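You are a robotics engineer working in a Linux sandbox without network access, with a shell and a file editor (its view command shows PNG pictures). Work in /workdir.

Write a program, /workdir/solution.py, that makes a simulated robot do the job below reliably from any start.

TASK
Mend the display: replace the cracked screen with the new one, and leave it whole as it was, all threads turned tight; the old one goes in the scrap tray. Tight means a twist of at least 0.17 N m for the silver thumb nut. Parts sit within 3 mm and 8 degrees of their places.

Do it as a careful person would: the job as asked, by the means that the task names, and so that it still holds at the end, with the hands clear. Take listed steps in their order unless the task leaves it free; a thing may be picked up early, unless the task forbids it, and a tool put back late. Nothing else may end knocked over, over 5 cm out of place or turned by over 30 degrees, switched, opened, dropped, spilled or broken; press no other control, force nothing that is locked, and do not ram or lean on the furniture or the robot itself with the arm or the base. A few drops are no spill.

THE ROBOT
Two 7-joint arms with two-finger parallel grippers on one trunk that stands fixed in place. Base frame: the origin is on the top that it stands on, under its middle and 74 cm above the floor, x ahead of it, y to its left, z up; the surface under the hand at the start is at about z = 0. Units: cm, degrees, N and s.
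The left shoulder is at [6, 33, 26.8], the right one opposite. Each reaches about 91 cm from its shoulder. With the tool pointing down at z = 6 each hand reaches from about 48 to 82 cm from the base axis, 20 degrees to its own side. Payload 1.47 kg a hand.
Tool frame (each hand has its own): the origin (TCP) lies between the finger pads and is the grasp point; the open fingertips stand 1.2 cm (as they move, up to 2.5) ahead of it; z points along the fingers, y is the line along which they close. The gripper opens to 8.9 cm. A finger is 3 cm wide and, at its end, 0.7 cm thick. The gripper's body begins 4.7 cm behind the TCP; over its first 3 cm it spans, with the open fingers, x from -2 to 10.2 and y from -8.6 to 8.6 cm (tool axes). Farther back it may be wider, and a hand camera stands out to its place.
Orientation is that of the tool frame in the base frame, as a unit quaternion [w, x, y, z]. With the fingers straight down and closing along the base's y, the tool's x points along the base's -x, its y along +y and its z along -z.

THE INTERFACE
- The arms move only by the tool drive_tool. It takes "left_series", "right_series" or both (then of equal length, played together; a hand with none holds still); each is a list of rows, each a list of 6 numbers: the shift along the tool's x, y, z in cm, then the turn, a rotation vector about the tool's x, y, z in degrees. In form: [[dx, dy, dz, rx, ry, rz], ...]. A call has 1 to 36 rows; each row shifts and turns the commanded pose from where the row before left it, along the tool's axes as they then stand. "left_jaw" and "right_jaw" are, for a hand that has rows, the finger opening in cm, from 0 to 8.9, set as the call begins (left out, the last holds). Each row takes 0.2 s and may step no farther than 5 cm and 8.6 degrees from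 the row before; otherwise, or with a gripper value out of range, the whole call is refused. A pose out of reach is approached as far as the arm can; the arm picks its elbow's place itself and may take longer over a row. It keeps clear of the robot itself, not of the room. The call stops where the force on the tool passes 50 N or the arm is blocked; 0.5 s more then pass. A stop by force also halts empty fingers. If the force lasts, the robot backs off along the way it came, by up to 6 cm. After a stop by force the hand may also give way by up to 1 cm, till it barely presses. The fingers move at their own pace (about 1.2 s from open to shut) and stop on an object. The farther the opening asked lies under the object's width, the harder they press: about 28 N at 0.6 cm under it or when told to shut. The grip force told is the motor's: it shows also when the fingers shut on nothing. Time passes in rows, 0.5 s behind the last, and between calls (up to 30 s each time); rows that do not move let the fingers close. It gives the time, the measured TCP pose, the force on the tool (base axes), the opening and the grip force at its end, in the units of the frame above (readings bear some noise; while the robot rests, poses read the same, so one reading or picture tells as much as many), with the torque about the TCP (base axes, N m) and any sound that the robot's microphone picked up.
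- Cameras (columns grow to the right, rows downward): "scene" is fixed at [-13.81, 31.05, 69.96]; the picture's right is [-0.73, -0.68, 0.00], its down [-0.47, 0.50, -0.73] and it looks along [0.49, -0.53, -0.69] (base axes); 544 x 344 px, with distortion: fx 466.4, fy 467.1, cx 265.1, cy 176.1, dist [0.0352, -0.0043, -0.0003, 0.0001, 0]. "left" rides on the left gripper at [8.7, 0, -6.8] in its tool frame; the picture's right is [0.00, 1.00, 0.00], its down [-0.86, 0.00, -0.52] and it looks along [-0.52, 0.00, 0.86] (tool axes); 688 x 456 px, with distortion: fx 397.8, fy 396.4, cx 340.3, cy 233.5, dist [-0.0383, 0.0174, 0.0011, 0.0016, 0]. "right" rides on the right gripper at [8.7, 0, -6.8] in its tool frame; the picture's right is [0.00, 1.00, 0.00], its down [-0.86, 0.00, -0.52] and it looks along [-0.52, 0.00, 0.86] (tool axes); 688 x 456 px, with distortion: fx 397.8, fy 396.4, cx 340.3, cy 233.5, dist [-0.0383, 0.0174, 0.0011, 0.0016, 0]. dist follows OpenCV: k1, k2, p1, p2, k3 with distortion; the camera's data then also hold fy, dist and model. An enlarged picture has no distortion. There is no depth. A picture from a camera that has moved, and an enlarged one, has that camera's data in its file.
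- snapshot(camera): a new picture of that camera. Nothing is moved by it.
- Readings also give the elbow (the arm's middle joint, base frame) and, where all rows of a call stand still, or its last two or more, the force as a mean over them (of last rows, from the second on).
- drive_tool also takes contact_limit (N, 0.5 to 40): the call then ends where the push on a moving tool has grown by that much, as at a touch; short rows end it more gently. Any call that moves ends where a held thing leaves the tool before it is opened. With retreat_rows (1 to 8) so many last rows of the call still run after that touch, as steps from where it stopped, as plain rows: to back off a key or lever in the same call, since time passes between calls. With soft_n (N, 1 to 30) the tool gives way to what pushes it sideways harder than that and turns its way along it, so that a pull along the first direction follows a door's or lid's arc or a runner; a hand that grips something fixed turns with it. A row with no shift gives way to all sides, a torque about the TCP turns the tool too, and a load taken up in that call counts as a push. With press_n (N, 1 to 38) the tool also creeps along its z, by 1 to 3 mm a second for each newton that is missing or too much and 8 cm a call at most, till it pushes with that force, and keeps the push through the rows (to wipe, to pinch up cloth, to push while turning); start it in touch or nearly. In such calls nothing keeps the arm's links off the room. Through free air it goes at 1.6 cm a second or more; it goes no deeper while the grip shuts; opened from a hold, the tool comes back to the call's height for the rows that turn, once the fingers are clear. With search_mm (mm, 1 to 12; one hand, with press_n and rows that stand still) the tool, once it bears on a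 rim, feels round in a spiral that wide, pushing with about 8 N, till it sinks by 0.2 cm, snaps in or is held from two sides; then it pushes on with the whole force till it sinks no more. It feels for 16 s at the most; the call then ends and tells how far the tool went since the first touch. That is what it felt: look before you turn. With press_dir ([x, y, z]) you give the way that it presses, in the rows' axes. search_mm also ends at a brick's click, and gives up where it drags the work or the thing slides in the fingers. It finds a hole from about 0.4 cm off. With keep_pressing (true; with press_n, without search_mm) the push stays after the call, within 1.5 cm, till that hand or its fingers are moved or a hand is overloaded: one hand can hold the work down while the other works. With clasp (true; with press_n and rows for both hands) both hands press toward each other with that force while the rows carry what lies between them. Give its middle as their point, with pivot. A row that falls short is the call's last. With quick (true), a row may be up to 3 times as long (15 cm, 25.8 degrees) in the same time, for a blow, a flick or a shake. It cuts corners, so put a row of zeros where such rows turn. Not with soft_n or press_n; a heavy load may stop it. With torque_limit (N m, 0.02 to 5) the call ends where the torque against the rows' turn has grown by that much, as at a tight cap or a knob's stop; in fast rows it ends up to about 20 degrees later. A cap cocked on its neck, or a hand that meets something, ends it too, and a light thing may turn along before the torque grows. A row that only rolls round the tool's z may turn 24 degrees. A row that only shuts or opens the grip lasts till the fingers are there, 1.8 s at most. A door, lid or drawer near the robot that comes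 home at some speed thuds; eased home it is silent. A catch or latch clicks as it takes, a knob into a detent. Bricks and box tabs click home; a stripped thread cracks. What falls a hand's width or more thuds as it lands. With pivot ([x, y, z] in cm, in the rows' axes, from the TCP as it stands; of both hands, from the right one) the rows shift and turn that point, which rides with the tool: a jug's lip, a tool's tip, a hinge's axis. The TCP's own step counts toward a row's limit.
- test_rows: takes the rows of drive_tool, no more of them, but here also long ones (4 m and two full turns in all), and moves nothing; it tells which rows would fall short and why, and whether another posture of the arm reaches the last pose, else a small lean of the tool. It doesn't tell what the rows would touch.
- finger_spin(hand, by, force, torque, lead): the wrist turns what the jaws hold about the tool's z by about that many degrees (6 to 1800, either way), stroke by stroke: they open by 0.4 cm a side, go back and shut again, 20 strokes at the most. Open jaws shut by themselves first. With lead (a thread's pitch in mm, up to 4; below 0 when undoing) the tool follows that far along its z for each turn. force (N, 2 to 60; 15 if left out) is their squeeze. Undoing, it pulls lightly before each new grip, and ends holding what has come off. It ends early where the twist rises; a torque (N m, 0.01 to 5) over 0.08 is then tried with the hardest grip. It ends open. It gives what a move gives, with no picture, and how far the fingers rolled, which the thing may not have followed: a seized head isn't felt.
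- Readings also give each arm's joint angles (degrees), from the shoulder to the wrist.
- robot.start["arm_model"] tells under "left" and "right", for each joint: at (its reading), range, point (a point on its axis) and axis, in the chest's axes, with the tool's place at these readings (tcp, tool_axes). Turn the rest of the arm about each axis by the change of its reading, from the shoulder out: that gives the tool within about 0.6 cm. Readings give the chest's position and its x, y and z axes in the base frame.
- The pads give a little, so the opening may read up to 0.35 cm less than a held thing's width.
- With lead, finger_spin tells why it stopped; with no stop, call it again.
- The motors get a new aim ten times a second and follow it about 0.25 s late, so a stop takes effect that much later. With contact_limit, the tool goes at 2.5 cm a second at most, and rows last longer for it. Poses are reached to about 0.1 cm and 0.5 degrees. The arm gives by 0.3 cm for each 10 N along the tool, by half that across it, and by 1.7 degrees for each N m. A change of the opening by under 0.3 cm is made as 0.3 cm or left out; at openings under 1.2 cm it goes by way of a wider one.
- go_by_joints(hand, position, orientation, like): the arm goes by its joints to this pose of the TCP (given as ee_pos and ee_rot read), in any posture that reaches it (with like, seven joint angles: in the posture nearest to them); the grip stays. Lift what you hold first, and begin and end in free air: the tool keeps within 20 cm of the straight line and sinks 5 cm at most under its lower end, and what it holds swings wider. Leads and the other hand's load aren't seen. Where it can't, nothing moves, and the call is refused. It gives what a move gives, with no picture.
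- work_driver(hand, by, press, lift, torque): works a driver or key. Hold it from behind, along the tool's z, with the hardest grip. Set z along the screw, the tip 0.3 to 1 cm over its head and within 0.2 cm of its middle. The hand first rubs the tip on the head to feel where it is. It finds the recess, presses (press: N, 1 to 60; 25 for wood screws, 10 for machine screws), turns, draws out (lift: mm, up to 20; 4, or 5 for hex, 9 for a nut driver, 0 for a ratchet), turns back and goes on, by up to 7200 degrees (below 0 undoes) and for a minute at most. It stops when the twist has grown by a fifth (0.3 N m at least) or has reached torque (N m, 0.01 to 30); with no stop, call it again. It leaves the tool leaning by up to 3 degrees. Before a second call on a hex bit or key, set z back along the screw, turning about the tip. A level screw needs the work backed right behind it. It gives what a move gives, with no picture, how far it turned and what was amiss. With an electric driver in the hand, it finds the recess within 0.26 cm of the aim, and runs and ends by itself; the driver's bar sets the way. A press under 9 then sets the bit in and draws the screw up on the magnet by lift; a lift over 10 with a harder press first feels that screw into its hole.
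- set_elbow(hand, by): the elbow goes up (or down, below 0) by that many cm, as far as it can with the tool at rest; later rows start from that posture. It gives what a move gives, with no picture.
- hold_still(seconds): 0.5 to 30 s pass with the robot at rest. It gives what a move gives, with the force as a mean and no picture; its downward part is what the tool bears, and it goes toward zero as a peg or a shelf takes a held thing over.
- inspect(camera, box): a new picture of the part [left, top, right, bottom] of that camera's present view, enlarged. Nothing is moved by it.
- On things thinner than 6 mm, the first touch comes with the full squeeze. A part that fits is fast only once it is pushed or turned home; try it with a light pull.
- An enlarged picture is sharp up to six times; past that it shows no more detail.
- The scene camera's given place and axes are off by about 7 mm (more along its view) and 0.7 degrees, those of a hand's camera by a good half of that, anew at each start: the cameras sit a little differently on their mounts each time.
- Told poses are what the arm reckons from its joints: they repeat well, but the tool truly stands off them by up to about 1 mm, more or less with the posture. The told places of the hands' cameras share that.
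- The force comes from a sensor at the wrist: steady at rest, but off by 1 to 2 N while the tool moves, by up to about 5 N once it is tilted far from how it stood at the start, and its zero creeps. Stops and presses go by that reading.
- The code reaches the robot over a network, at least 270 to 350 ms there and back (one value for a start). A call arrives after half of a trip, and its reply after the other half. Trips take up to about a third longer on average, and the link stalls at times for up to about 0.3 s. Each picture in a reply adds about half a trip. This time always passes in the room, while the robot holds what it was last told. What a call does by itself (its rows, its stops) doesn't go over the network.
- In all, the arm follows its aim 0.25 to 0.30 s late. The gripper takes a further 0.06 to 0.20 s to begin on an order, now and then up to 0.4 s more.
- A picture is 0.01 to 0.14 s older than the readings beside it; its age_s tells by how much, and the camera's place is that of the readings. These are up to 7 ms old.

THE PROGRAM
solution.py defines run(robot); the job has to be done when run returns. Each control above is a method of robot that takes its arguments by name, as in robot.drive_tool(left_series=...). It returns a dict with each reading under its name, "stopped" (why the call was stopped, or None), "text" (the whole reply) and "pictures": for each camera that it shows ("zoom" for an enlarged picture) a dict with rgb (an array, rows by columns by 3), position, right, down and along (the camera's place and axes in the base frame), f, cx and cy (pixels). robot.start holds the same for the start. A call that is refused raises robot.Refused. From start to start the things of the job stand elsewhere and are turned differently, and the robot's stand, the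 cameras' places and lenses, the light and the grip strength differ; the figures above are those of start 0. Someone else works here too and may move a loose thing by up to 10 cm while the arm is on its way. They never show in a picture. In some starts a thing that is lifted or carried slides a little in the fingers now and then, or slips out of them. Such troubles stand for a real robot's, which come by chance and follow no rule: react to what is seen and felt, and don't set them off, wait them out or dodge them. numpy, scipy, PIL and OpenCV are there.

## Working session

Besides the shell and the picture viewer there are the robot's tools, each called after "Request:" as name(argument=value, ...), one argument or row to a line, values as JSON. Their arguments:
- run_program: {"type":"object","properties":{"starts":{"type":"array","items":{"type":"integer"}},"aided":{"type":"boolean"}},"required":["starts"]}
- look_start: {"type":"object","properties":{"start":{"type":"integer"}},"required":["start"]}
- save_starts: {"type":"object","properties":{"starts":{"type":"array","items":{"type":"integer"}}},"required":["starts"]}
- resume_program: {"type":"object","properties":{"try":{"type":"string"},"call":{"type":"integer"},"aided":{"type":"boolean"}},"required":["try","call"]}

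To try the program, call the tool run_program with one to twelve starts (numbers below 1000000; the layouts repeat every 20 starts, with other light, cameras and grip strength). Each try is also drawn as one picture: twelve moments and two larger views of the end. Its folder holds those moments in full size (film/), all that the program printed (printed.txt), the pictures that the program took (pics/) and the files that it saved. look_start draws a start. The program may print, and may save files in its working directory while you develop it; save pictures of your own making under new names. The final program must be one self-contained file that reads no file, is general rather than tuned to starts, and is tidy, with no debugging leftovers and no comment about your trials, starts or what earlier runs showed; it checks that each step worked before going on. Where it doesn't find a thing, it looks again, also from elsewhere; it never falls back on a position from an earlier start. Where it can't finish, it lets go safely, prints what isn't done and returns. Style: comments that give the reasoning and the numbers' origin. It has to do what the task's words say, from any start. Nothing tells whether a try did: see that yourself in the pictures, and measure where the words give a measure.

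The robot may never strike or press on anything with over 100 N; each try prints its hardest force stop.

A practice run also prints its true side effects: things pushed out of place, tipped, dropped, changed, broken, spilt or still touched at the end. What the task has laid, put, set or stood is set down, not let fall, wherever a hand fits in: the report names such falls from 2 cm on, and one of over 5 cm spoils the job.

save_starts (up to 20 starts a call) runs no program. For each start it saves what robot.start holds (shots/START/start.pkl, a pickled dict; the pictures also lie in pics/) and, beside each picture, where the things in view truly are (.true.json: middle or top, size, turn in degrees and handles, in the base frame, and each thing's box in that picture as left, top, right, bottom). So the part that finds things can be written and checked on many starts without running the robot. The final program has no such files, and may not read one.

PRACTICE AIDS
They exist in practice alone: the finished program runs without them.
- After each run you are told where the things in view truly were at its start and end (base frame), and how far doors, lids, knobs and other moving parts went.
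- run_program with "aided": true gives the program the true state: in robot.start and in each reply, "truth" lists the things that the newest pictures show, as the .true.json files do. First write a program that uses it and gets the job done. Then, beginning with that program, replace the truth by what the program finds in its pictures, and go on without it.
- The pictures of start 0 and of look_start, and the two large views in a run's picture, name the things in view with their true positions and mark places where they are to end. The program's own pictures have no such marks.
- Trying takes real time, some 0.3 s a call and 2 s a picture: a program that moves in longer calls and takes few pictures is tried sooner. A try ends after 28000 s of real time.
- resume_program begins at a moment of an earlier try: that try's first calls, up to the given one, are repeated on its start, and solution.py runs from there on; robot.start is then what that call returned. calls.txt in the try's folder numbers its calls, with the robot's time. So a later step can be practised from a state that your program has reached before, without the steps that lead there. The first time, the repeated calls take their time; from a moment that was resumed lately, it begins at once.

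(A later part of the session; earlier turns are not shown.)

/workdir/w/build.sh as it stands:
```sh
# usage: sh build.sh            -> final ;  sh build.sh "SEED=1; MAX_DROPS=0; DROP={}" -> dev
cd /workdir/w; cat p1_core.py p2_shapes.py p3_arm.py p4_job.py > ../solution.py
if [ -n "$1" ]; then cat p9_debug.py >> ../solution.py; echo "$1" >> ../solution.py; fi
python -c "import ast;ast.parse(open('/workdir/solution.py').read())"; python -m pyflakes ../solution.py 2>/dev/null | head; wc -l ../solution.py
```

```bash
cd /workdir/w; cat p3_arm.py; cat p9_debug.py
```

```text
# ---------------------------------------------------------------- the arms

FLIP = np.diag([-1.0, 1.0, -1.0])    # a hand that takes a thing from above, in that thing's axes
STILL = [0.0] * 6
HOVER = 12.0    # TCP height for looking and for empty travel: the tips clear the nuts by 4 cm


class Trouble(Exception):
    """A step went wrong in a way that a new attempt may put right."""


class OutOfReach(Trouble):
    """The arm fell short of its aim."""


class GiveUp(Exception):
    """The job can't be finished."""


def down(yaw, lean=0.0):
    """Tool axes with the fingers down and the hand's camera looking toward yaw; lean lifts the camera's side."""
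    return frame(np.array([0, 0, 0, yaw, lean, 0])) @ FLIP


def heading(axes):
    """The yaw of tool axes. The wrist turns from -60 to 300 degrees, and not across that seam."""
    return 120 + wrap(np.degrees(np.arctan2(-axes[0, 1], axes[1, 1])) - 120)


def turn_between(a, b):
    """The rotation vector from axes a to axes b, in a's axes and in degrees."""
    return Rotation.from_matrix(a.T @ b).as_rotvec(degrees=True)


class Arm:
    """One arm. Rows are relative, so it keeps track of the pose that it has commanded."""

    def __init__(self, robot, hand, swivel):
        self.robot, self.hand = robot, hand
        self.swivel = swivel    # the third joint's angle that keeps the elbow up and out of the way
        self.model = {key: np.array(value) for key, value in robot.start["arm_model"][hand].items()}
        self.reply, self.ended = robot.start, None    # the last readings, and why the last rows ended early
        self.place, self.axes = self.measured()
        self.lens = Lens()

    def read(self, name):
        return np.array(self.reply[f"{self.hand}_{name}"], float)

    def measured(self):
        return self.read("ee_pos"), Rotation.from_quat(np.roll(self.read("ee_rot"), -1)).as_matrix()

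    def opening(self):
        return float(self.read("grip_width"))

    def look(self):
        picture = self.robot.snapshot(camera=self.hand)["pictures"][self.hand]
        return View(picture, *self.measured(), self.opening(), self.lens)

    def forward(self, joints):
        """The tool's place and axes at these joint angles."""
        turns = Rotation.from_rotvec(self.model["axis"] * (joints - self.model["at"])[:, None], degrees=True)
        place, axes = self.model["tcp"], self.model["tool_axes"].T
        for point, turn in zip(self.model["point"][::-1], turns.as_matrix()[::-1]):
            place, axes = point + turn @ (place - point), turn @ axes
        chest = np.array(self.robot.start["chest axes"]).T
        return self.robot.start["chest position"] + chest @ place, chest @ axes

    def joints_for(self, place, axes):
        """Joint angles for a pose with the elbow up, or None where that is out of reach."""
        def miss(joints):
            at, facing = self.forward(joints)
            return np.r_[at - place, turn_between(facing, axes), joints[2] - self.swivel]

        low, high = (self.model["range"] + [2, -2]).T
        # The first and the last joint both turn about the vertical, and the arms mirror each other.
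        guess = self.read("joint angles")
        guess[6] = guess[0] + (heading(axes) - 180) * (1 if self.hand == "left" else -1)
        fit = least_squares(miss, np.clip(guess, low + 1, high - 1), bounds=(low, high))
        return fit.x if np.abs(fit.fun).max() < 0.05 else None

    def reaches(self, place, axes):
        """Whether the pose is in reach with 1 cm to spare, since a stretched arm follows badly."""
        return self.joints_for(place + self.outward(place), axes) is not None

    def has_space(self, place):
        """Whether a place is well off the robot. The hand is kept 19 cm from its own arm's foot,
        16 cm from the other's and 13 cm from the trunk; 2 cm are added to each."""
        foot = self.model["point"][0]
        return apart(place, foot) > 21 and apart(place, foot * [1, -1, 1]) > 18 and apart(place, (0, 0)) > 15

    def cheapest(self, options):
        """Of options (cost, place, axes), the pose of the cheapest that is in reach, or None."""
        for _, place, axes in sorted(options, key=lambda option: option[0])[:300]:
            above = np.array([*place[:2], max(place[2], HOVER)]), down(heading(axes))
            if self.reaches(place, axes) and self.way_to(above, (place, axes)):
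                return place, axes
        return None

    def outward(self, place, mirrored=False):
        """The level direction from this arm's shoulder, or from the other's, to a place."""
        away = (place - self.model["point"][0] * [1, -1 if mirrored else 1, 1]) * [1, 1, 0]
        return away / np.linalg.norm(away)

    def rows(self, poses):
        poses = [(self.place, self.axes)] + list(poses)
        return [np.r_[a.T @ (q - p), turn_between(a, b)] for (p, a), (q, b) in zip(poses, poses[1:])]

    def free_rows(self, rows):
        """How many of the rows the arm could follow before it met the robot or a joint's limit."""
        text = self.robot.test_rows(**{f"{self.hand}_series": np.asarray(rows, float).tolist()})["text"]
        short = re.search(r"fall short: row (\d+)", text)
        return int(short.group(1)) - 1 if short else len(rows)

    def way_to(self, *stops):
        """Poses a row apart that lead through the stops (place, axes), or None where the arm would fall short.
        Close to the other arm's foot there is no room to turn, so there the hand first steps 8 cm aside."""
        start = np.array([*self.place[:2], max(self.place[2], min(stops[0][0][2], HOVER))]), self.axes
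        aside = start[0] + 8 * self.outward(self.place, mirrored=True)
        for detour in ([], [(aside, self.axes), (aside, stops[0][1])]):
            corners = [start, *detour, *stops]
            way = [pose for a, b in zip(corners, corners[1:]) for pose in line(a, b, 3)]
            rows = self.rows(way[::-1][::len(way) // 36 + 1][::-1])
            if self.free_rows(rows) == len(rows):
                return way
        return None

    def swing(self, joints, place=None, axes=None):
        """Goes by the joints, through free air, to their pose or to the given one in that posture."""
        if place is None:
            place, axes = self.forward(np.array(joints))
        self.reply = self.robot.go_by_joints(
            hand=self.hand, position=place.tolist(), like=[float(angle) for angle in joints],
            orientation=np.roll(Rotation.from_matrix(axes).as_quat(), 1).tolist())
        self.place, self.axes = place, axes

    def swing_far(self, joints, *pose):
        """A long swing may dip, so it can be refused close to the bench or the robot. Then it starts farther off."""
        for aside in (0, 8, 8):
            with contextlib.suppress(self.robot.Refused):
                return self.swing(joints, *pose)
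            self.move(self.place + 6 * UP + aside * self.outward(self.place))
        return self.swing(joints, *pose)

    def drive(self, rows, jaw=None, **options):
        """Plays rows and tells whether a touch or a twist ended them early."""
        options[f"{self.hand}_series"] = np.asarray(rows, float).tolist()
        if jaw is not None:
            options[f"{self.hand}_jaw"] = float(jaw)
        self.reply = self.robot.drive_tool(**options)
        stopped = self.ended = self.reply["stopped"]
        for row in rows:
            self.place = self.place + self.axes @ row[:3]
            self.axes = self.axes @ Rotation.from_rotvec(row[3:], degrees=True).as_matrix()
        if stopped:
            # The hand gives way for a moment after a stop; where it comes to rest is the new command.
            self.reply = self.robot.drive_tool(**{f"{self.hand}_series": [STILL] * 2})
        # Poses are reached to 0.1 cm and 0.5 degrees. A greater miss means the command has changed.
        place, axes = self.measured()
        miss, twist = np.abs(place - self.place), np.linalg.norm(turn_between(axes, self.axes))
        self.place = np.where(miss > (0.07 if stopped else [0.25, 0.25, 0.1]), place, self.place)
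        self.axes = axes if twist > 0.8 else self.axes
        if stopped and "left the tool" in stopped:
            raise Trouble("it slipped out of the fingers")
        if stopped and not {"contact_limit", "torque_limit", "press_n"} & set(options):
            raise Trouble(stopped)
        if not stopped and "press_n" not in options and (miss.max() > 0.8 or twist > 5):
            raise OutOfReach("the arm fell short of its aim")
        return bool(stopped)

    def follow(self, poses, jaw=None, **options):
        """Drives through poses (place, axes) that lie one row apart."""
        rows = self.rows(poses)
        return any(self.drive(rows[first:first + 36], jaw, **options) for first in range(0, len(rows), 36))

    def move(self, place, axes=None, jaw=None, step=3.0, **options):
        """Goes straight to a pose, by step cm and at most 7 degrees a row."""
        axes = self.axes if axes is None else axes
        return self.follow(line((self.place, self.axes), (np.array(place, float), axes), step), jaw, **options)

    def rise(self, height, step=3.0):
        """Lifts the hand. A stretched arm gets no higher unless it also comes in toward its shoulder."""
        if self.place[2] > height - 0.3:
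            return None
        for inward in (0, 1.5, 4):
            with contextlib.suppress(OutOfReach):
                return self.move([*self.place[:2], height] - inward * self.outward(self.place), step=step)
        raise Trouble("the hand gets no higher")

    def hover(self, place, axes, jaw=None):
        """Goes up and over to a pose above everything on the bench, and lifts the elbow if it has sagged."""
        place = np.array(place, float)
        self.rise(min(place[2], HOVER))
        way = self.way_to((place, axes))
        if way is None:
            raise Trouble("the arm finds no way there")
        self.follow(way, jaw)
        joints = self.joints_for(place, axes) if abs(self.read("joint angles")[2] - self.swivel) > 5 else None
        if joints is not None:
            with contextlib.suppress(self.robot.Refused):
                self.swing(joints, place, axes)

    def look_round(self, point, height, yaws):
        """Views of a point from several sides, from as near to it as the arm gets."""
        views = []
        for axes in map(down, yaws):
            # The camera looks 31 degrees ahead, so from high up it stands back to keep the point in the middle.
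            place = np.array([*point[:2], height]) + axes[:, 0] * 0.5 * (height - HOVER)
            easier = -self.outward(place), self.outward(place, mirrored=True)
            aside = [(by, place + by * way, axes) for by in (3, 6, 9) for way in easier]
            pose = self.cheapest([(0, place, axes), *aside])
            with contextlib.suppress(Trouble):
                if pose is not None:
                    self.hover(*pose, 8.9)
                    views.append(self.look())
        return views

    def grip(self, opening):
        self.drive([STILL], opening)

    def weight(self):
        """The downward force on the tool at rest."""
        self.drive([STILL] * 4)
        return -self.read("mean force")[2]

    def spin(self, degrees, sink=0.0, jaw=None, **options):
        """Sets the fingers, then rolls about them (clockwise from above) while sinking by so many cm."""
        count = int(np.ceil(max(abs(degrees), 1) / 24))
        rows = [STILL] * (jaw is not None) + [[0, 0, sink / count, 0, 0, degrees / count]] * count
        return self.drive(rows, jaw, **options)

    def free_roll(self):
        """How far the hand can roll back and on from here, in whole steps of 15 degrees."""
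        limits = []
        for way in (-1, 1):
            count = int((150 + way * self.read("joint angles")[6]) // 15)
            limits.append(15 * way * (self.free_rows([[0, 0, 0, 0, 0, 15 * way]] * (count + 1)) - 1))
        return limits


def line(start, end, step):
    """Poses (place, axes) along a straight way, step cm and at most 7 degrees apart."""
    shift, yaw = end[0] - start[0], heading(end[1]) - heading(start[1])
    lean = turn_between(frame(flat(0, 0, 0, yaw)) @ start[1], end[1])
    count = int(np.ceil(max(np.linalg.norm(shift) / step, (abs(yaw) + np.linalg.norm(lean)) / 7, 1)))
    return [(start[0] + part * shift,
             frame(flat(0, 0, 0, part * yaw)) @ start[1] @ Rotation.from_rotvec(part * lean, degrees=True).as_matrix())
            for part in np.arange(1, count + 1) / count]


# ======== development hook
import json, time, pickle, sys, traceback
np.set_printoptions(precision=2, suppress=True, linewidth=200)
LOG = []; CALLS = [0]; NOW = [0.0]; TRUTH = [None]; JOB = [None]
_look, _locate, _run = Arm.look, locate, run
NAMES = {id(v): k for k, v in globals().items() if isinstance(v, Shape)}
def look(self):
    v = _look(self); p, a = self.measured(); v.number = len(LOG)
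    LOG.append(dict(tag=sys._getframe(1).f_code.co_name + '<' + sys._getframe(2).f_code.co_name, hand=self.hand, t=NOW[0], p=p.tolist(), q=self.read('ee_rot').tolist(), w=self.opening(), truth=TRUTH[0], found=[], error=self.lens.error.tolist(), call=CALLS[0]))
    return v
Arm.look = look
def locate(views, shape, guess, spread, *a, **k):
    t = time.time(); pose, q = _locate(views, shape, guess, spread, *a, **k); t = time.time() - t
    n = getattr(views[-1], 'number', -1); name = NAMES.get(id(shape), '?')
    print('    #%d %s %s %s q%.2f%s%s' % (n, sys._getframe(1).f_code.co_name, name, pose, q, ' LOW' * int(q < shape.sure), ' %.0fs' % t if t > 2 else ''))
    if n >= 0: LOG[n]['found'].append((name, pose.tolist(), float(q)))
    return pose, q
def _trace(cls, name, show=lambda self, r: ''):
    f = getattr(cls, name)
    def g(self, *a, **k):
        r = f(self, *a, **k); print('  t%.0f c%d %s %s %s' % (NOW[0], CALLS[0], name, ' '.join(x.name for x in a if isinstance(x, Part)), show(self, r))); return r
    setattr(cls, name, g)
for _n in ('lay', 'fit', 'screw_on', 'unscrew', 'survey', 'stand_up', 'drag'): _trace(Job, _n)
_trace(Job, 'find_leaflet', lambda s, r: r[np.int32(750 + 10 * (s.display[1] + np.array([-13, -6, 0, 6, 13, 19.5, 22])))] - s.display[0])
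_trace(Job, 'tighten', lambda s, r: ' '.join('%.0f' % (100 * x) for x in TQ[-16:]))
_trace(Job, 'lower', lambda s, r: '%.2f' % r); _trace(Job, 'calibrate', lambda s, r: '%s %s %s' % (r, s.left.lens.error, s.right.lens.error))
_trace(Job, 'plan_places', lambda s, r: '%s %s %s' % (s.scrap_arm.hand, s.scrap_spot[:4], [to_own(s.display, p[:3]) for p in s.parking.values()]))
_ng = Part.note_grip
def ng(s, arm, pose):
    _ng(s, arm, pose); print('  t%.0f c%d grip %s %s ov%.2f h%.0f l%.0f F%s w%.2f' % (NOW[0], CALLS[0], s.name, s.in_hand[0], fingertip(s.width) + s.height - s.in_hand[0][2], heading(arm.axes), np.degrees(np.arcsin(arm.axes[2, 0])), arm.read('wrist_force'), arm.opening()))
Part.note_grip = ng
def true_of(part):
    key = {'first nut': 'nut', 'second nut': 'nut', 'new screen': 'new', 'cracked screen': 'cracked'}.get(part.name, part.name)
    c = [t for t in TRUTH[0] or [] if key in t['name'] and 'centre' in t and 'punch' not in t['name']]
    mid = to_base(part.pose, [0, 0, part.height / 2])
    c.sort(key=lambda t: apart(t['centre'], mid))
    return 'EST %s yaw %.0f tilt %.0f' % (mid, part.pose[3], tilt(part.pose)) + (' TRUE %s yaw %s tilt %s' % (c[0]['centre'], c[0]['yaw'], c[0].get('tilt')) if c else '')
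_seek = Job.seek
def seek(s, arm, part):
    import copy
    STATES.append(dict(view=len(LOG), call=CALLS[0], part=part.name, hand=arm.hand, poses={p.name: p.pose.tolist() for p in s.parts}, parking={p.name: v.tolist() for p, v in getattr(s, 'parking', {}).items()}, leaflet=np.round(s.leaflet, 1).tolist(), slot_turned=bool(getattr(s, 'slot_turned', False)), **{k: getattr(s, k).tolist() for k in ('display', 'jig', 'rack', 'tray')}))
    try: _seek(s, arm, part)
    finally: print('  t%.0f c%d SOUGHT %s %s' % (NOW[0], CALLS[0], part.name, true_of(part)))
Job.seek = seek
STATES = []
RNG = [None]; DROPS = [0]
_carry, _follow = Job.carry, Arm.follow
def carry(s, arm, part, goal):
    rng = RNG[0]
    if DROPS[0] < MAX_DROPS and rng.random() < DROP.get(part.name.split()[-1], 0):
        n = [0]; in_lift = rng.random() < 0.15
        def follow(self, poses, jaw=None, **o):
            mine = sys._getframe(1).f_code.co_name == 'carry'
            if mine or in_lift:
                k = rng.uniform(0.15, len(poses)); i = int(k); poses = [(self.place, self.axes)] + list(poses)
                end = poses[i][0] + (k - i) * (poses[i + 1][0] - poses[i][0]), poses[i][1]
                _follow(self, poses[1:i + 1] + [end]); DROPS[0] += 1
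                ahead = poses[i + 1][0] - poses[i][0]
                try: _follow(self, [(end[0] + 0.7 * j * ahead * [1, 1, 0], end[1]) for j in (1, 2)], part.width + 1.2)
                except Trouble: pass
                print('  DROPPED', part.name, 'at', part.held_pose(*end)); arm.grip(part.width - SQUEEZE)
                raise Trouble('dropped on purpose')
            return _follow(self, poses, jaw, **o)
        Arm.follow = follow
    try: _carry(s, arm, part, goal)
    finally: Arm.follow = _follow
Job.carry = carry
_weight = Arm.weight
def weight(s):
    w = _weight(s); print('      weight %.2f z%.2f F%s' % (w, s.place[2], s.read('mean force'))); return w
Arm.weight = weight
_release = Job.release
def release(s, arm, part):
    if part.in_hand is not None and (slant(-arm.axes[:, 2]) > 3 or sys._getframe(1).f_code.co_name == 'stand_up'):
        print('      release at', arm.place, 'h%.0f l%.0f' % (heading(arm.axes), np.degrees(np.arcsin(arm.axes[2, 0]))), arm.ended, arm.read('wrist_force'))
    _release(s, arm, part)
Job.release = release
TQ = []
class Spy:
    def __init__(s, r): s._r = r; s.start = r.start; s.Refused = r.Refused
    def __getattr__(s, n):
        def f(**k):
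            CALLS[0] += 1
            try: r = getattr(s._r, n)(**k)
            except s.Refused as e: print('    REFUSED', n, e); raise
            NOW[0] = r.get('t', NOW[0])
            if n == 'snapshot': TRUTH[0] = r.get('truth')
            if n == 'drive_tool':
                if k.get('left_series', [[0] * 6])[0][5] == 3: TQ.append(r['left_wrist_torque'][2])
                ex = [l for l in r['text'].split('\n') if not l.startswith(('left_', 'right_', 'chest', 't:', 'right joints allow', 'left joints allow')) and 'changed by as much' not in l]
                if ex: print('    !! t%.0f c%d' % (NOW[0], CALLS[0]), ' '.join(ex)[:230])
            return r
        return f
_init = Job.__init__
def init(self, robot): _init(self, robot); JOB[0] = self
Job.__init__ = init
def run(robot):
    t = time.time()
    RNG[0] = np.random.default_rng([SEED, int(np.asarray(robot.start['pictures']['scene']['rgb']).sum())])
    try: _run(Spy(robot))
    except Exception: traceback.print_exc(file=sys.stdout)
    j = JOB[0]
    json.dump(dict(log=LOG, states=STATES, lens={a.hand: [a.lens.error.tolist(), None if a.lens.table_tone is None else a.lens.table_tone.tolist(), float(a.lens.table_level or 0)] for a in (j.left, j.right)}), open('log2.json', 'w'))
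    print('real %.0f robot %.0f' % (time.time() - t, NOW[0])); print(' ' * 3100 + '.')
_ways = Job.ways_out
def ways(s, arm, part):
    for k, w in enumerate(_ways(s, arm, part)):
        if k < 3 or k % 50 == 0: print('    way_out', k, w)
        yield w
Job.ways_out = ways
_scrap = Job.scrap
def scrap(s):
    _scrap(s)
    if globals().get('STOP'): raise GiveUp('SCRAPPED, stop on purpose')
Job.scrap = scrap
```

```bash
cd /workdir/runs; tail -40 071_start11/printed.txt | cut -c1-220; echo; tail -40 071_start18/printed.txt | cut -c1-220
```

```text
  t282 c116 lay bezel 
    #13 find_studs STUDS [ 28.14 -14.1    0.    90.09   0.     0.  ] q0.92
  t293 c123 grip window [-0.01 -0.    1.62] ov1.02 h90 l0 F[ 0.4 -0.2  0.1] w5.60
  DROPPED window at [ 28.14 -14.1    6.36  90.09   0.     0.  ]
window: dropped on purpose; trying again
    #17 seek WINDOW [ 28.17 -14.08   3.    90.27   0.     0.  ] q0.87 73s
    #17 seek WINDOW [ 28.22 -14.23   3.13  90.24   0.17  -0.83] q0.89 29s
    #17 seek WINDOW [ 28.21 -14.23   3.08  90.23   0.07  -0.77] q0.86 73s
    #21 seek WINDOW [ 28.16 -14.12   3.    90.17  -0.18   0.22] q0.89 20s
  t372 c165 SOUGHT window EST [ 28.14 -14.1    3.2 ] yaw 90 tilt 0
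    #22 recognise NUT [ 36.14 -19.78   0.    90.4    0.     0.  ] q1.00
    #23 recognise NUT [36.16 -8.7   0.   90.32  0.    0.  ] q1.00
    #24 find_studs STUDS [ 28.12 -14.1    0.    90.1    0.     0.  ] q0.85
  t397 c180 grip window [0.03 0.   1.63] ov1.01 h90 l0 F[0.1 0.  0.4] w5.60
  t408 c183 lower window 0.00
    #25 recognise WINDOW [32.81  5.4   1.2  90.1   0.    0.  ] q0.95
  t412 c186 lay window 
    #26 scrap SCREEN [ 28.16 -14.11   2.2   90.15   0.     0.  ] q0.97
    #26 scrap SCREEN [ 28.16 -14.11   2.2  270.17   0.     0.  ] q0.70 LOW
    #27 find_studs STUDS [ 28.14 -14.12   0.    90.13   0.     0.  ] q0.85
  t428 c199 grip cracked screen [-0.04 -0.    2.29] ov0.82 h90 l0 F[-0.1 -0.4  2.3] w5.20
  t443 c202 lower cracked screen -0.01
    #28 recognise SCREEN [ 29.96 -33.21   0.4  180.01   0.     0.  ] q1.00
  t446 c205 lay cracked screen 
    #29 find_studs STUDS [ 28.13 -14.07   0.    90.12   0.     0.  ] q0.92
    #30 recognise SCREEN [25.56  5.42  1.2  93.12  0.    0.  ] q0.93
    #31 recognise SCREEN [25.54  5.45  1.2  93.15  0.    0.  ] q0.90
  t463 c217 grip new screen [0.01 0.   1.98] ov1.13 h93 l0 F[ 0.2 -0.2  0.7] w5.20
  t475 c220 lower new screen -0.03
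    #32 recognise SCREEN [ 28.21 -14.1    2.2   90.12   0.     0.  ] q0.98
  t478 c223 fit new screen 
    #33 find_studs STUDS [ 28.14 -14.05   0.    90.09   0.     0.  ] q0.83
    #34 recognise WINDOW [32.82  5.41  1.2  90.1   0.    0.  ] q0.95
    #35 recognise WINDOW [32.82  5.42  1.2  90.17  0.    0.  ] q0.95
  t494 c236 grip window [ 0.02 -0.    1.6 ] ov1.04 h90 l0 F[-0.1 -0.1  0.7] w5.60
  DROPPED window at [32.82  5.41  1.74 90.17  0.05 -0.  ]
window: dropped on purpose; trying again
Stopped: there is no room to put the window down. Not done: fit the new screen, the window and the bezel; put on the nuts and tighten them.
real 554 robot 506
                                                                                                                                                                                                                            

    #0 find_fixture TRAY [ 26.77 -34.     0.   180.83   0.     0.  ] q0.98 24s
  t37 c25 find_leaflet  [20.36 17.06 16.86 16.66 16.46 16.26 16.16]
    #0 survey SCREEN [20.15  5.5   1.2  93.86  0.    0.  ] q0.97 4s
    #6 recognise SCREEN [20.47  5.47  1.2  93.74  0.    0.  ] q1.00
  t53 c30 plan_places  left [ 26.77 -34.     0.4  180.83] [array([19.55,  2.29,  1.2 ]), array([19.52, -4.86,  1.2 ]), array([ 19.49, -12.41,   1.2 ]), array([ 5.6, -8. ,  0. ]), array([-5.6, -8. ,  0. ])]
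  t53 c30 survey  
    #7 recognise NUT [ 23.03 -19.63   4.2   90.76   0.     0.  ] q1.00
      weight -0.38 z7.12 F[ 0.13 -0.08  0.38]
      weight -0.13 z8.02 F[ 0.02 -0.11  0.13]
      weight 0.31 z8.52 F[ 0.08 -0.06 -0.31]
  t140 c61 grip first nut [0.   0.   2.94] ov1.13 h241 l0 F[ 0.1 -0.2 -0.4] w2.18
  t142 c62 unscrew first nut 
  t156 c66 lower first nut -0.28
    #8 recognise NUT [ 31.05 -19.65   0.    90.89   0.     0.  ] q1.00
  t158 c69 lay first nut 
    #9 recognise NUT [22.99 -8.46  4.2  90.76  0.    0.  ] q1.00
      weight -0.35 z7.12 F[ 0.15 -0.16  0.35]
      weight -0.18 z8.16 F[-0.24 -0.25  0.18]
      weight -0.14 z8.66 F[-0.11 -0.26  0.14]
  t240 c99 grip second nut [-0.02  0.    3.03] ov1.04 h241 l-0 F[-0.1 -0.1  0.1] w2.18
  t243 c100 unscrew second nut 
  DROPPED second nut at [26.13 -8.39  6.62 90.76  0.    0.  ]
second nut: dropped on purpose; trying again
    #13 seek TUMBLED_NUT [30.74 -8.27  0.   90.97  0.    0.  ] q0.63 LOW
    #13 seek TUMBLED_NUT [23.29 -8.16  4.26 90.76  0.    0.  ] q0.30 LOW
    #13 seek TUMBLED_NUT [29.59 -8.29  1.18 91.    0.   91.24] q0.91 55s
    #16 seek TUMBLED_NUT [29.62 -8.31  1.12 91.77 -9.43 89.66] q0.94 13s
    #16 seek TUMBLED_NUT [ 31.64  -8.26   1.15  90.34  27.18 268.62] q0.89 12s
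  t298 c135 SOUGHT second nut EST [30.37 -8.29  1.13] yaw 92 tilt 90
  t323 c145 grip second nut [-0.91 -0.    2.18] ov1.90 h182 l-20 F[ 0.4 -0.8  1.2] w2.18
      release at [30.66 -6.75  2.44] h100 l60 stopped in row 7 (left hand): the force on the tool changed by as much as was asked; the commanded pose now lies on the row's line, as far along as the tool got [ 0.2 -1.2  2
  t343 c156 stand_up second nut 
second nut: it had fallen over; trying again
    #17 seek TUMBLED_NUT [ 31.02  -8.51   0.   100.03   0.     0.  ] q0.98
    #17 seek TUMBLED_NUT [23.34 -8.19  4.24 90.76  0.    0.  ] q0.26 LOW
    #17 seek TUMBLED_NUT [ 30.99  -8.51   0.05 151.5    0.     0.51] q0.98 27s
  t353 c162 SOUGHT second nut EST [31.01 -8.8   1.28] yaw 100 tilt 60
Stopped: the second nut was not found. Not done: take off the nuts, the bezel and the window; put the cracked screen in the scrap tray; fit the new screen, the window and the bezel; put on the nuts and tighten them.
real 422 robot 353
                                                                                                                                                                                                                            
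```

```bash
cd /workdir/runs; ls 071_start18; tail -30 071_start18/calls.txt | cut -c1-260
```

```text
calls.txt
film
film.png
log2.json
pics
printed.txt
solution.py
133 296.7 s drive_tool
134 297.8 s go_by_joints
135 298.1 s snapshot
136 305.1 s test_rows
137 305.4 s test_rows
138 309.9 s drive_tool
139 311.9 s go_by_joints
140 313.9 s drive_tool
141 315.0 s drive_tool
142 317.0 s drive_tool
143 320.8 s drive_tool
144 322.0 s drive_tool
145 323.4 s drive_tool
146 325.0 s drive_tool
147 329.3 s drive_tool
148 329.8 s test_rows
149 330.9 s drive_tool
150 333.7 s drive_tool
151 335.4 s drive_tool
152 337.6 s drive_tool
153 338.9 s drive_tool
154 340.1 s drive_tool
155 341.4 s drive_tool
156 342.8 s drive_tool
157 344.1 s drive_tool
158 346.4 s drive_tool
159 346.8 s test_rows
160 347.1 s test_rows
161 353.1 s drive_tool
162 353.5 s snapshot
```

```bash
cd /workdir; cat > solution.py <<'EOF'
def run(robot):
    s = robot.start
    for k in s:
        if k.startswith("left"):
            print(k, s[k])
    print(s.get("arm_model", {}).get("left"))
EOF
cat w/resume2.py; cat w/rec.txt
```

```text
# usage: python resume2.py "code" RUN:idx ...  -> writes solution.py for all these states, prints the calls to resume from
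import sys, json, pickle, subprocess, numpy as np
code = sys.argv[1]; cases = []
def plain(x): return {k: plain(v) for k, v in x.items()} if isinstance(x, dict) else np.asarray(x).tolist()
for a in sys.argv[2:]:
    name, i = a.split(':'); j = json.load(open(f'/workdir/runs/{name}/log2.json')); st = j['states'][int(i)]
    start = pickle.load(open(f'/workdir/shots/{int(name.split("start")[1]) % 20}/start.pkl', 'rb'))
    t = [float(l.split()[1]) for l in open(f'/workdir/runs/{name}/calls.txt') if l.split()[0] == str(st['call'])][0]
    cases.append((t, st, j['lens'], {k: plain(start[k]) for k in ('arm_model', 'chest axes', 'chest position')}))
    print('resume', name, st['call'], st['part'], t)
subprocess.run(['sh', '/workdir/w/build.sh', 'SEED=1; MAX_DROPS=0; DROP={}'])
src = open('/workdir/w/resume.py').read()
body = src[src.index('def run(robot):'):src.index("''')")].replace('{{', '{').replace('}}', '}')
body = body.replace('def run(robot):\n', "def run(robot):\n    _, ST, LENS, KEEP = min(CASES, key=lambda c: abs(c[0] - robot.start['t']))\n")
open('/workdir/solution.py', 'a').write(f'\nCASES, CODE = {cases!r}, {code!r}\n' + body)
arm.rise(HOVER); arm.hover([28, -8, 14], down(90)); arm.rise(33); arm.hover([38, -14, 33], down(180))
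job.overview = arm.look(); job.leaflet = job.find_leaflet(); arm.hover([28, -8, 33], down(90))
goal = job.parking.get(part, shifted(job.tray, [0, 0, 0.4]))
def step(arm, part):
    if not job.attempt: raise Trouble('resumed')
    job.take(arm, part); job.set_down(arm, part, goal); job.confirm(arm, part, goal); print('RECOVERED')
job.persist(step, arm, part)
```

Request:
resume_program(
  try="071_start18",
  call=161,
)

```text
start 18: the program ran to its end; ended at 353 s after 0 calls; force stops 0; side effects: none; picture: runs/072_start18/film.png
truly, at the start (base frame, cm): new screen middle [20.5, 5.5, 1.6], turned -87.0 degrees; clear cover window middle [23.0, -14.0, 3.2], turned -90.0 degrees; black front bezel middle [23.0, -14.0, 3.8], turned -90.0 degrees; silver thumb nut middle [23.0, -8.4, 4.9], turned -90.0 degrees; silver thumb nut middle [23.0, -19.6, 4.9], turned -90.0 degrees; cracked screen middle [23.0, -14.0, 2.6], turned -90.0 degrees; scrap tray top [26.5, -34.0, 0.4], turned -90.0 degrees; display leaflet middle [50.1, -3.9, 13.3], turned -89.0 degrees; scrap tray middle [26.5, -34.0, 1.1], turned -90.0 degrees; panel back case middle [23.0, -14.0, 2.9], turned -90.0 degrees; black stop cap middle [36.5, 22.5, 0.9], turned -90.0 degrees; yellow die spring middle [30.5, 22.5, 1.9], turned -90.0 degrees
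truly, at the end (base frame, cm): new screen middle [20.5, 5.5, 1.6], turned -87.0 degrees; clear cover window middle [23.0, -14.0, 3.2], turned -90.0 degrees; black front bezel middle [23.0, -14.0, 3.8], turned -90.0 degrees; silver thumb nut middle [31.0, -8.3, 0.8], turned -58.0 degrees; silver thumb nut middle [31.0, -19.6, 0.8], turned 23.0 degrees; cracked screen middle [23.0, -14.0, 2.6], turned -90.0 degrees; scrap tray top [26.5, -34.0, 0.4], turned -90.0 degrees; panel back case middle [23.0, -14.0, 2.9], turned -90.0 degrees; display leaflet middle [50.1, -3.9, 13.3], turned -89.0 degrees; scrap tray middle [26.5, -34.0, 1.1], turned -90.0 degrees; yellow die spring middle [30.5, 22.5, 1.9], turned -90.0 degrees; black stop cap middle [36.5, 22.5, 0.9], turned -90.0 degrees
left_ee_pos [28.41, -8.42, 18.08]
left_ee_rot [0.001, 0.174, 0.985, -0.003]
left_wrist_force [-0.1, -0.5, 0.5]
left_wrist_torque [0.06, -0.01, -0.02]
left_grip_width 8.88
left_gripper_force 0.0
left_joint angles [76.7, 33.6, -24.4, 81.2, -165.6, -67.9, 30.7]
left_elbow [12.79, 13.78, 48.51]
left joints allow a turn about the tool's z of [210.0, -180.0]
{'at': [41.19, 3.36, 7.23, 103.26, -0.27, 73.56, -131.36], 'range': [[-175.0, 175.0], [-116.0, 118.0], [-175.0, 175.0], [-3.0, 181.0], [-175.0, 175.0], [-95.0, 178.0], [-175.0, 175.0]], 'point': [[6.0, 33.0, 0.0], [6.0, 33.0, 0.0], [7.29, 31.87, 29.25], [10.77, 27.95, 28.95], [34.01, 1.73, 26.6], [34.01, 1.73, 26.6], [39.01, -3.96, 16.88]], 'axis': [[0.0, 0.0, -1.0], [0.6586, 0.7525, 0.0], [-0.0441, 0.0386, -0.9983], [0.7479, 0.6638, -0.0074], [-0.6346, 0.7182, 0.2855], [0.7488, 0.6628, -0.0029], [0.0039, 0.0, 1.0]], 'slides': [False, False, False, False, False, False, False], 'tcp': [38.96, -3.96, 1.9], 'tool_axes': [[-1.0, -0.0026, 0.0039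], [-0.0026, 1.0, 0.0], [-0.0039, 0.0, -1.0]]}
```

```bash
cd /workdir/w; cat dev2.py | head -70; sed -n 1,30p t28.py
```

```text
import sys, time, json, glob, pickle, os
for f in ('p1_core', 'p2_shapes', 'p3_arm', 'p4_job'): exec(open(f'/workdir/w/{f}.py').read())
np.set_printoptions(precision=2, suppress=True, linewidth=200)
_d = open('/workdir/w/dev.py').read(); exec(_d[_d.index('def draw('):_d.index('import pickle')])
class Run:
    def __init__(s, name):
        s.dir = '/workdir/runs/' + name; j = json.load(open(s.dir + '/log2.json')); s.log, s.states = j['log'], j.get('states', [])
        n = int(name.split('start')[1]) % 20
        class R: start = pickle.load(open(f'/workdir/shots/{n}/start.pkl', 'rb'))
        s.job = Job(R)
        for a in (s.job.left, s.job.right):
            e, t, l = j['lens'][a.hand]; a.lens.error = np.array(e); a.lens.table_tone = np.array(t) if t else None; a.lens.table_level = l
        s.files = sorted((f for f in glob.glob(s.dir + '/pics/*.png') if not os.path.basename(f).startswith('000')), key=lambda f: int(os.path.basename(f).split('_')[0]))
        assert len(s.files) == len(s.log), (len(s.files), len(s.log))
    def view(s, n):
        l = s.log[n]; q = l['q']; tool = Rotation.from_quat(q[1:] + q[:1]).as_matrix(); f = s.files[n]
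        d = json.load(open(f[:-4] + '.json')); d['rgb'] = cv2.imread(f)[:, :, ::-1]
        return View(d, np.array(l['p']), tool, l['w'], getattr(s.job, l['hand']).lens)
    def state(s, i):
        st, j = s.states[i], s.job
        for k in ('display', 'jig', 'rack', 'tray'): setattr(j, k, np.array(st[k]))
        mk = lambda name, shape, seat, stud=0.0: Part(name, shape, np.array(st['poses'][name]), seat, stud)
        j.nuts = [mk("first nut", NUT, 4.2, -STUD_X), mk("second nut", NUT, 4.2, STUD_X)]
        j.bezel, j.window, j.old, j.new = mk("bezel", BEZEL, 3.4), mk("window", WINDOW, 3.0), mk("cracked screen", SCREEN, 2.2), mk("new screen", SCREEN, 2.2)
        j.leaflet = np.array(st.get('leaflet', [j.display[0] + 17.5] * 2000)); j.leaflet = j.leaflet[250:1750] if len(j.leaflet) == 2000 else j.leaflet
        j.parts = [*j.nuts, j.bezel, j.window, j.old, j.new]
        return j, next(p for p in j.parts if p.name == st['part']), st['view']
exec(open('dev2.py').read())
r = Run('061_start75'); j, part, v = r.state(0)
for k in (0,4,8):
    views=[r.view(i) for i in range(v+k,v+k+4)]
    for w in j.whereabouts(part, False):
        t=time.time(); print(locate(views, SCREEN_BACK, *w), time.time()-t)
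# false positives: a face-up state
r = Run('061_start105'); j, part, v = r.state(0)
views=[r.view(i) for i in range(v,v+4)]
for w in j.whereabouts(part, True):
    t=time.time(); print(locate(views, SCREEN_BACK, *w), time.time()-t)
r = Run('061_start7'); j, part, v = r.state(4)
views=[r.view(i) for i in range(v,v+4)]
for w in j.whereabouts(part, True):
    t=time.time(); print(locate(views, SCREEN_BACK, *w), time.time()-t)
```

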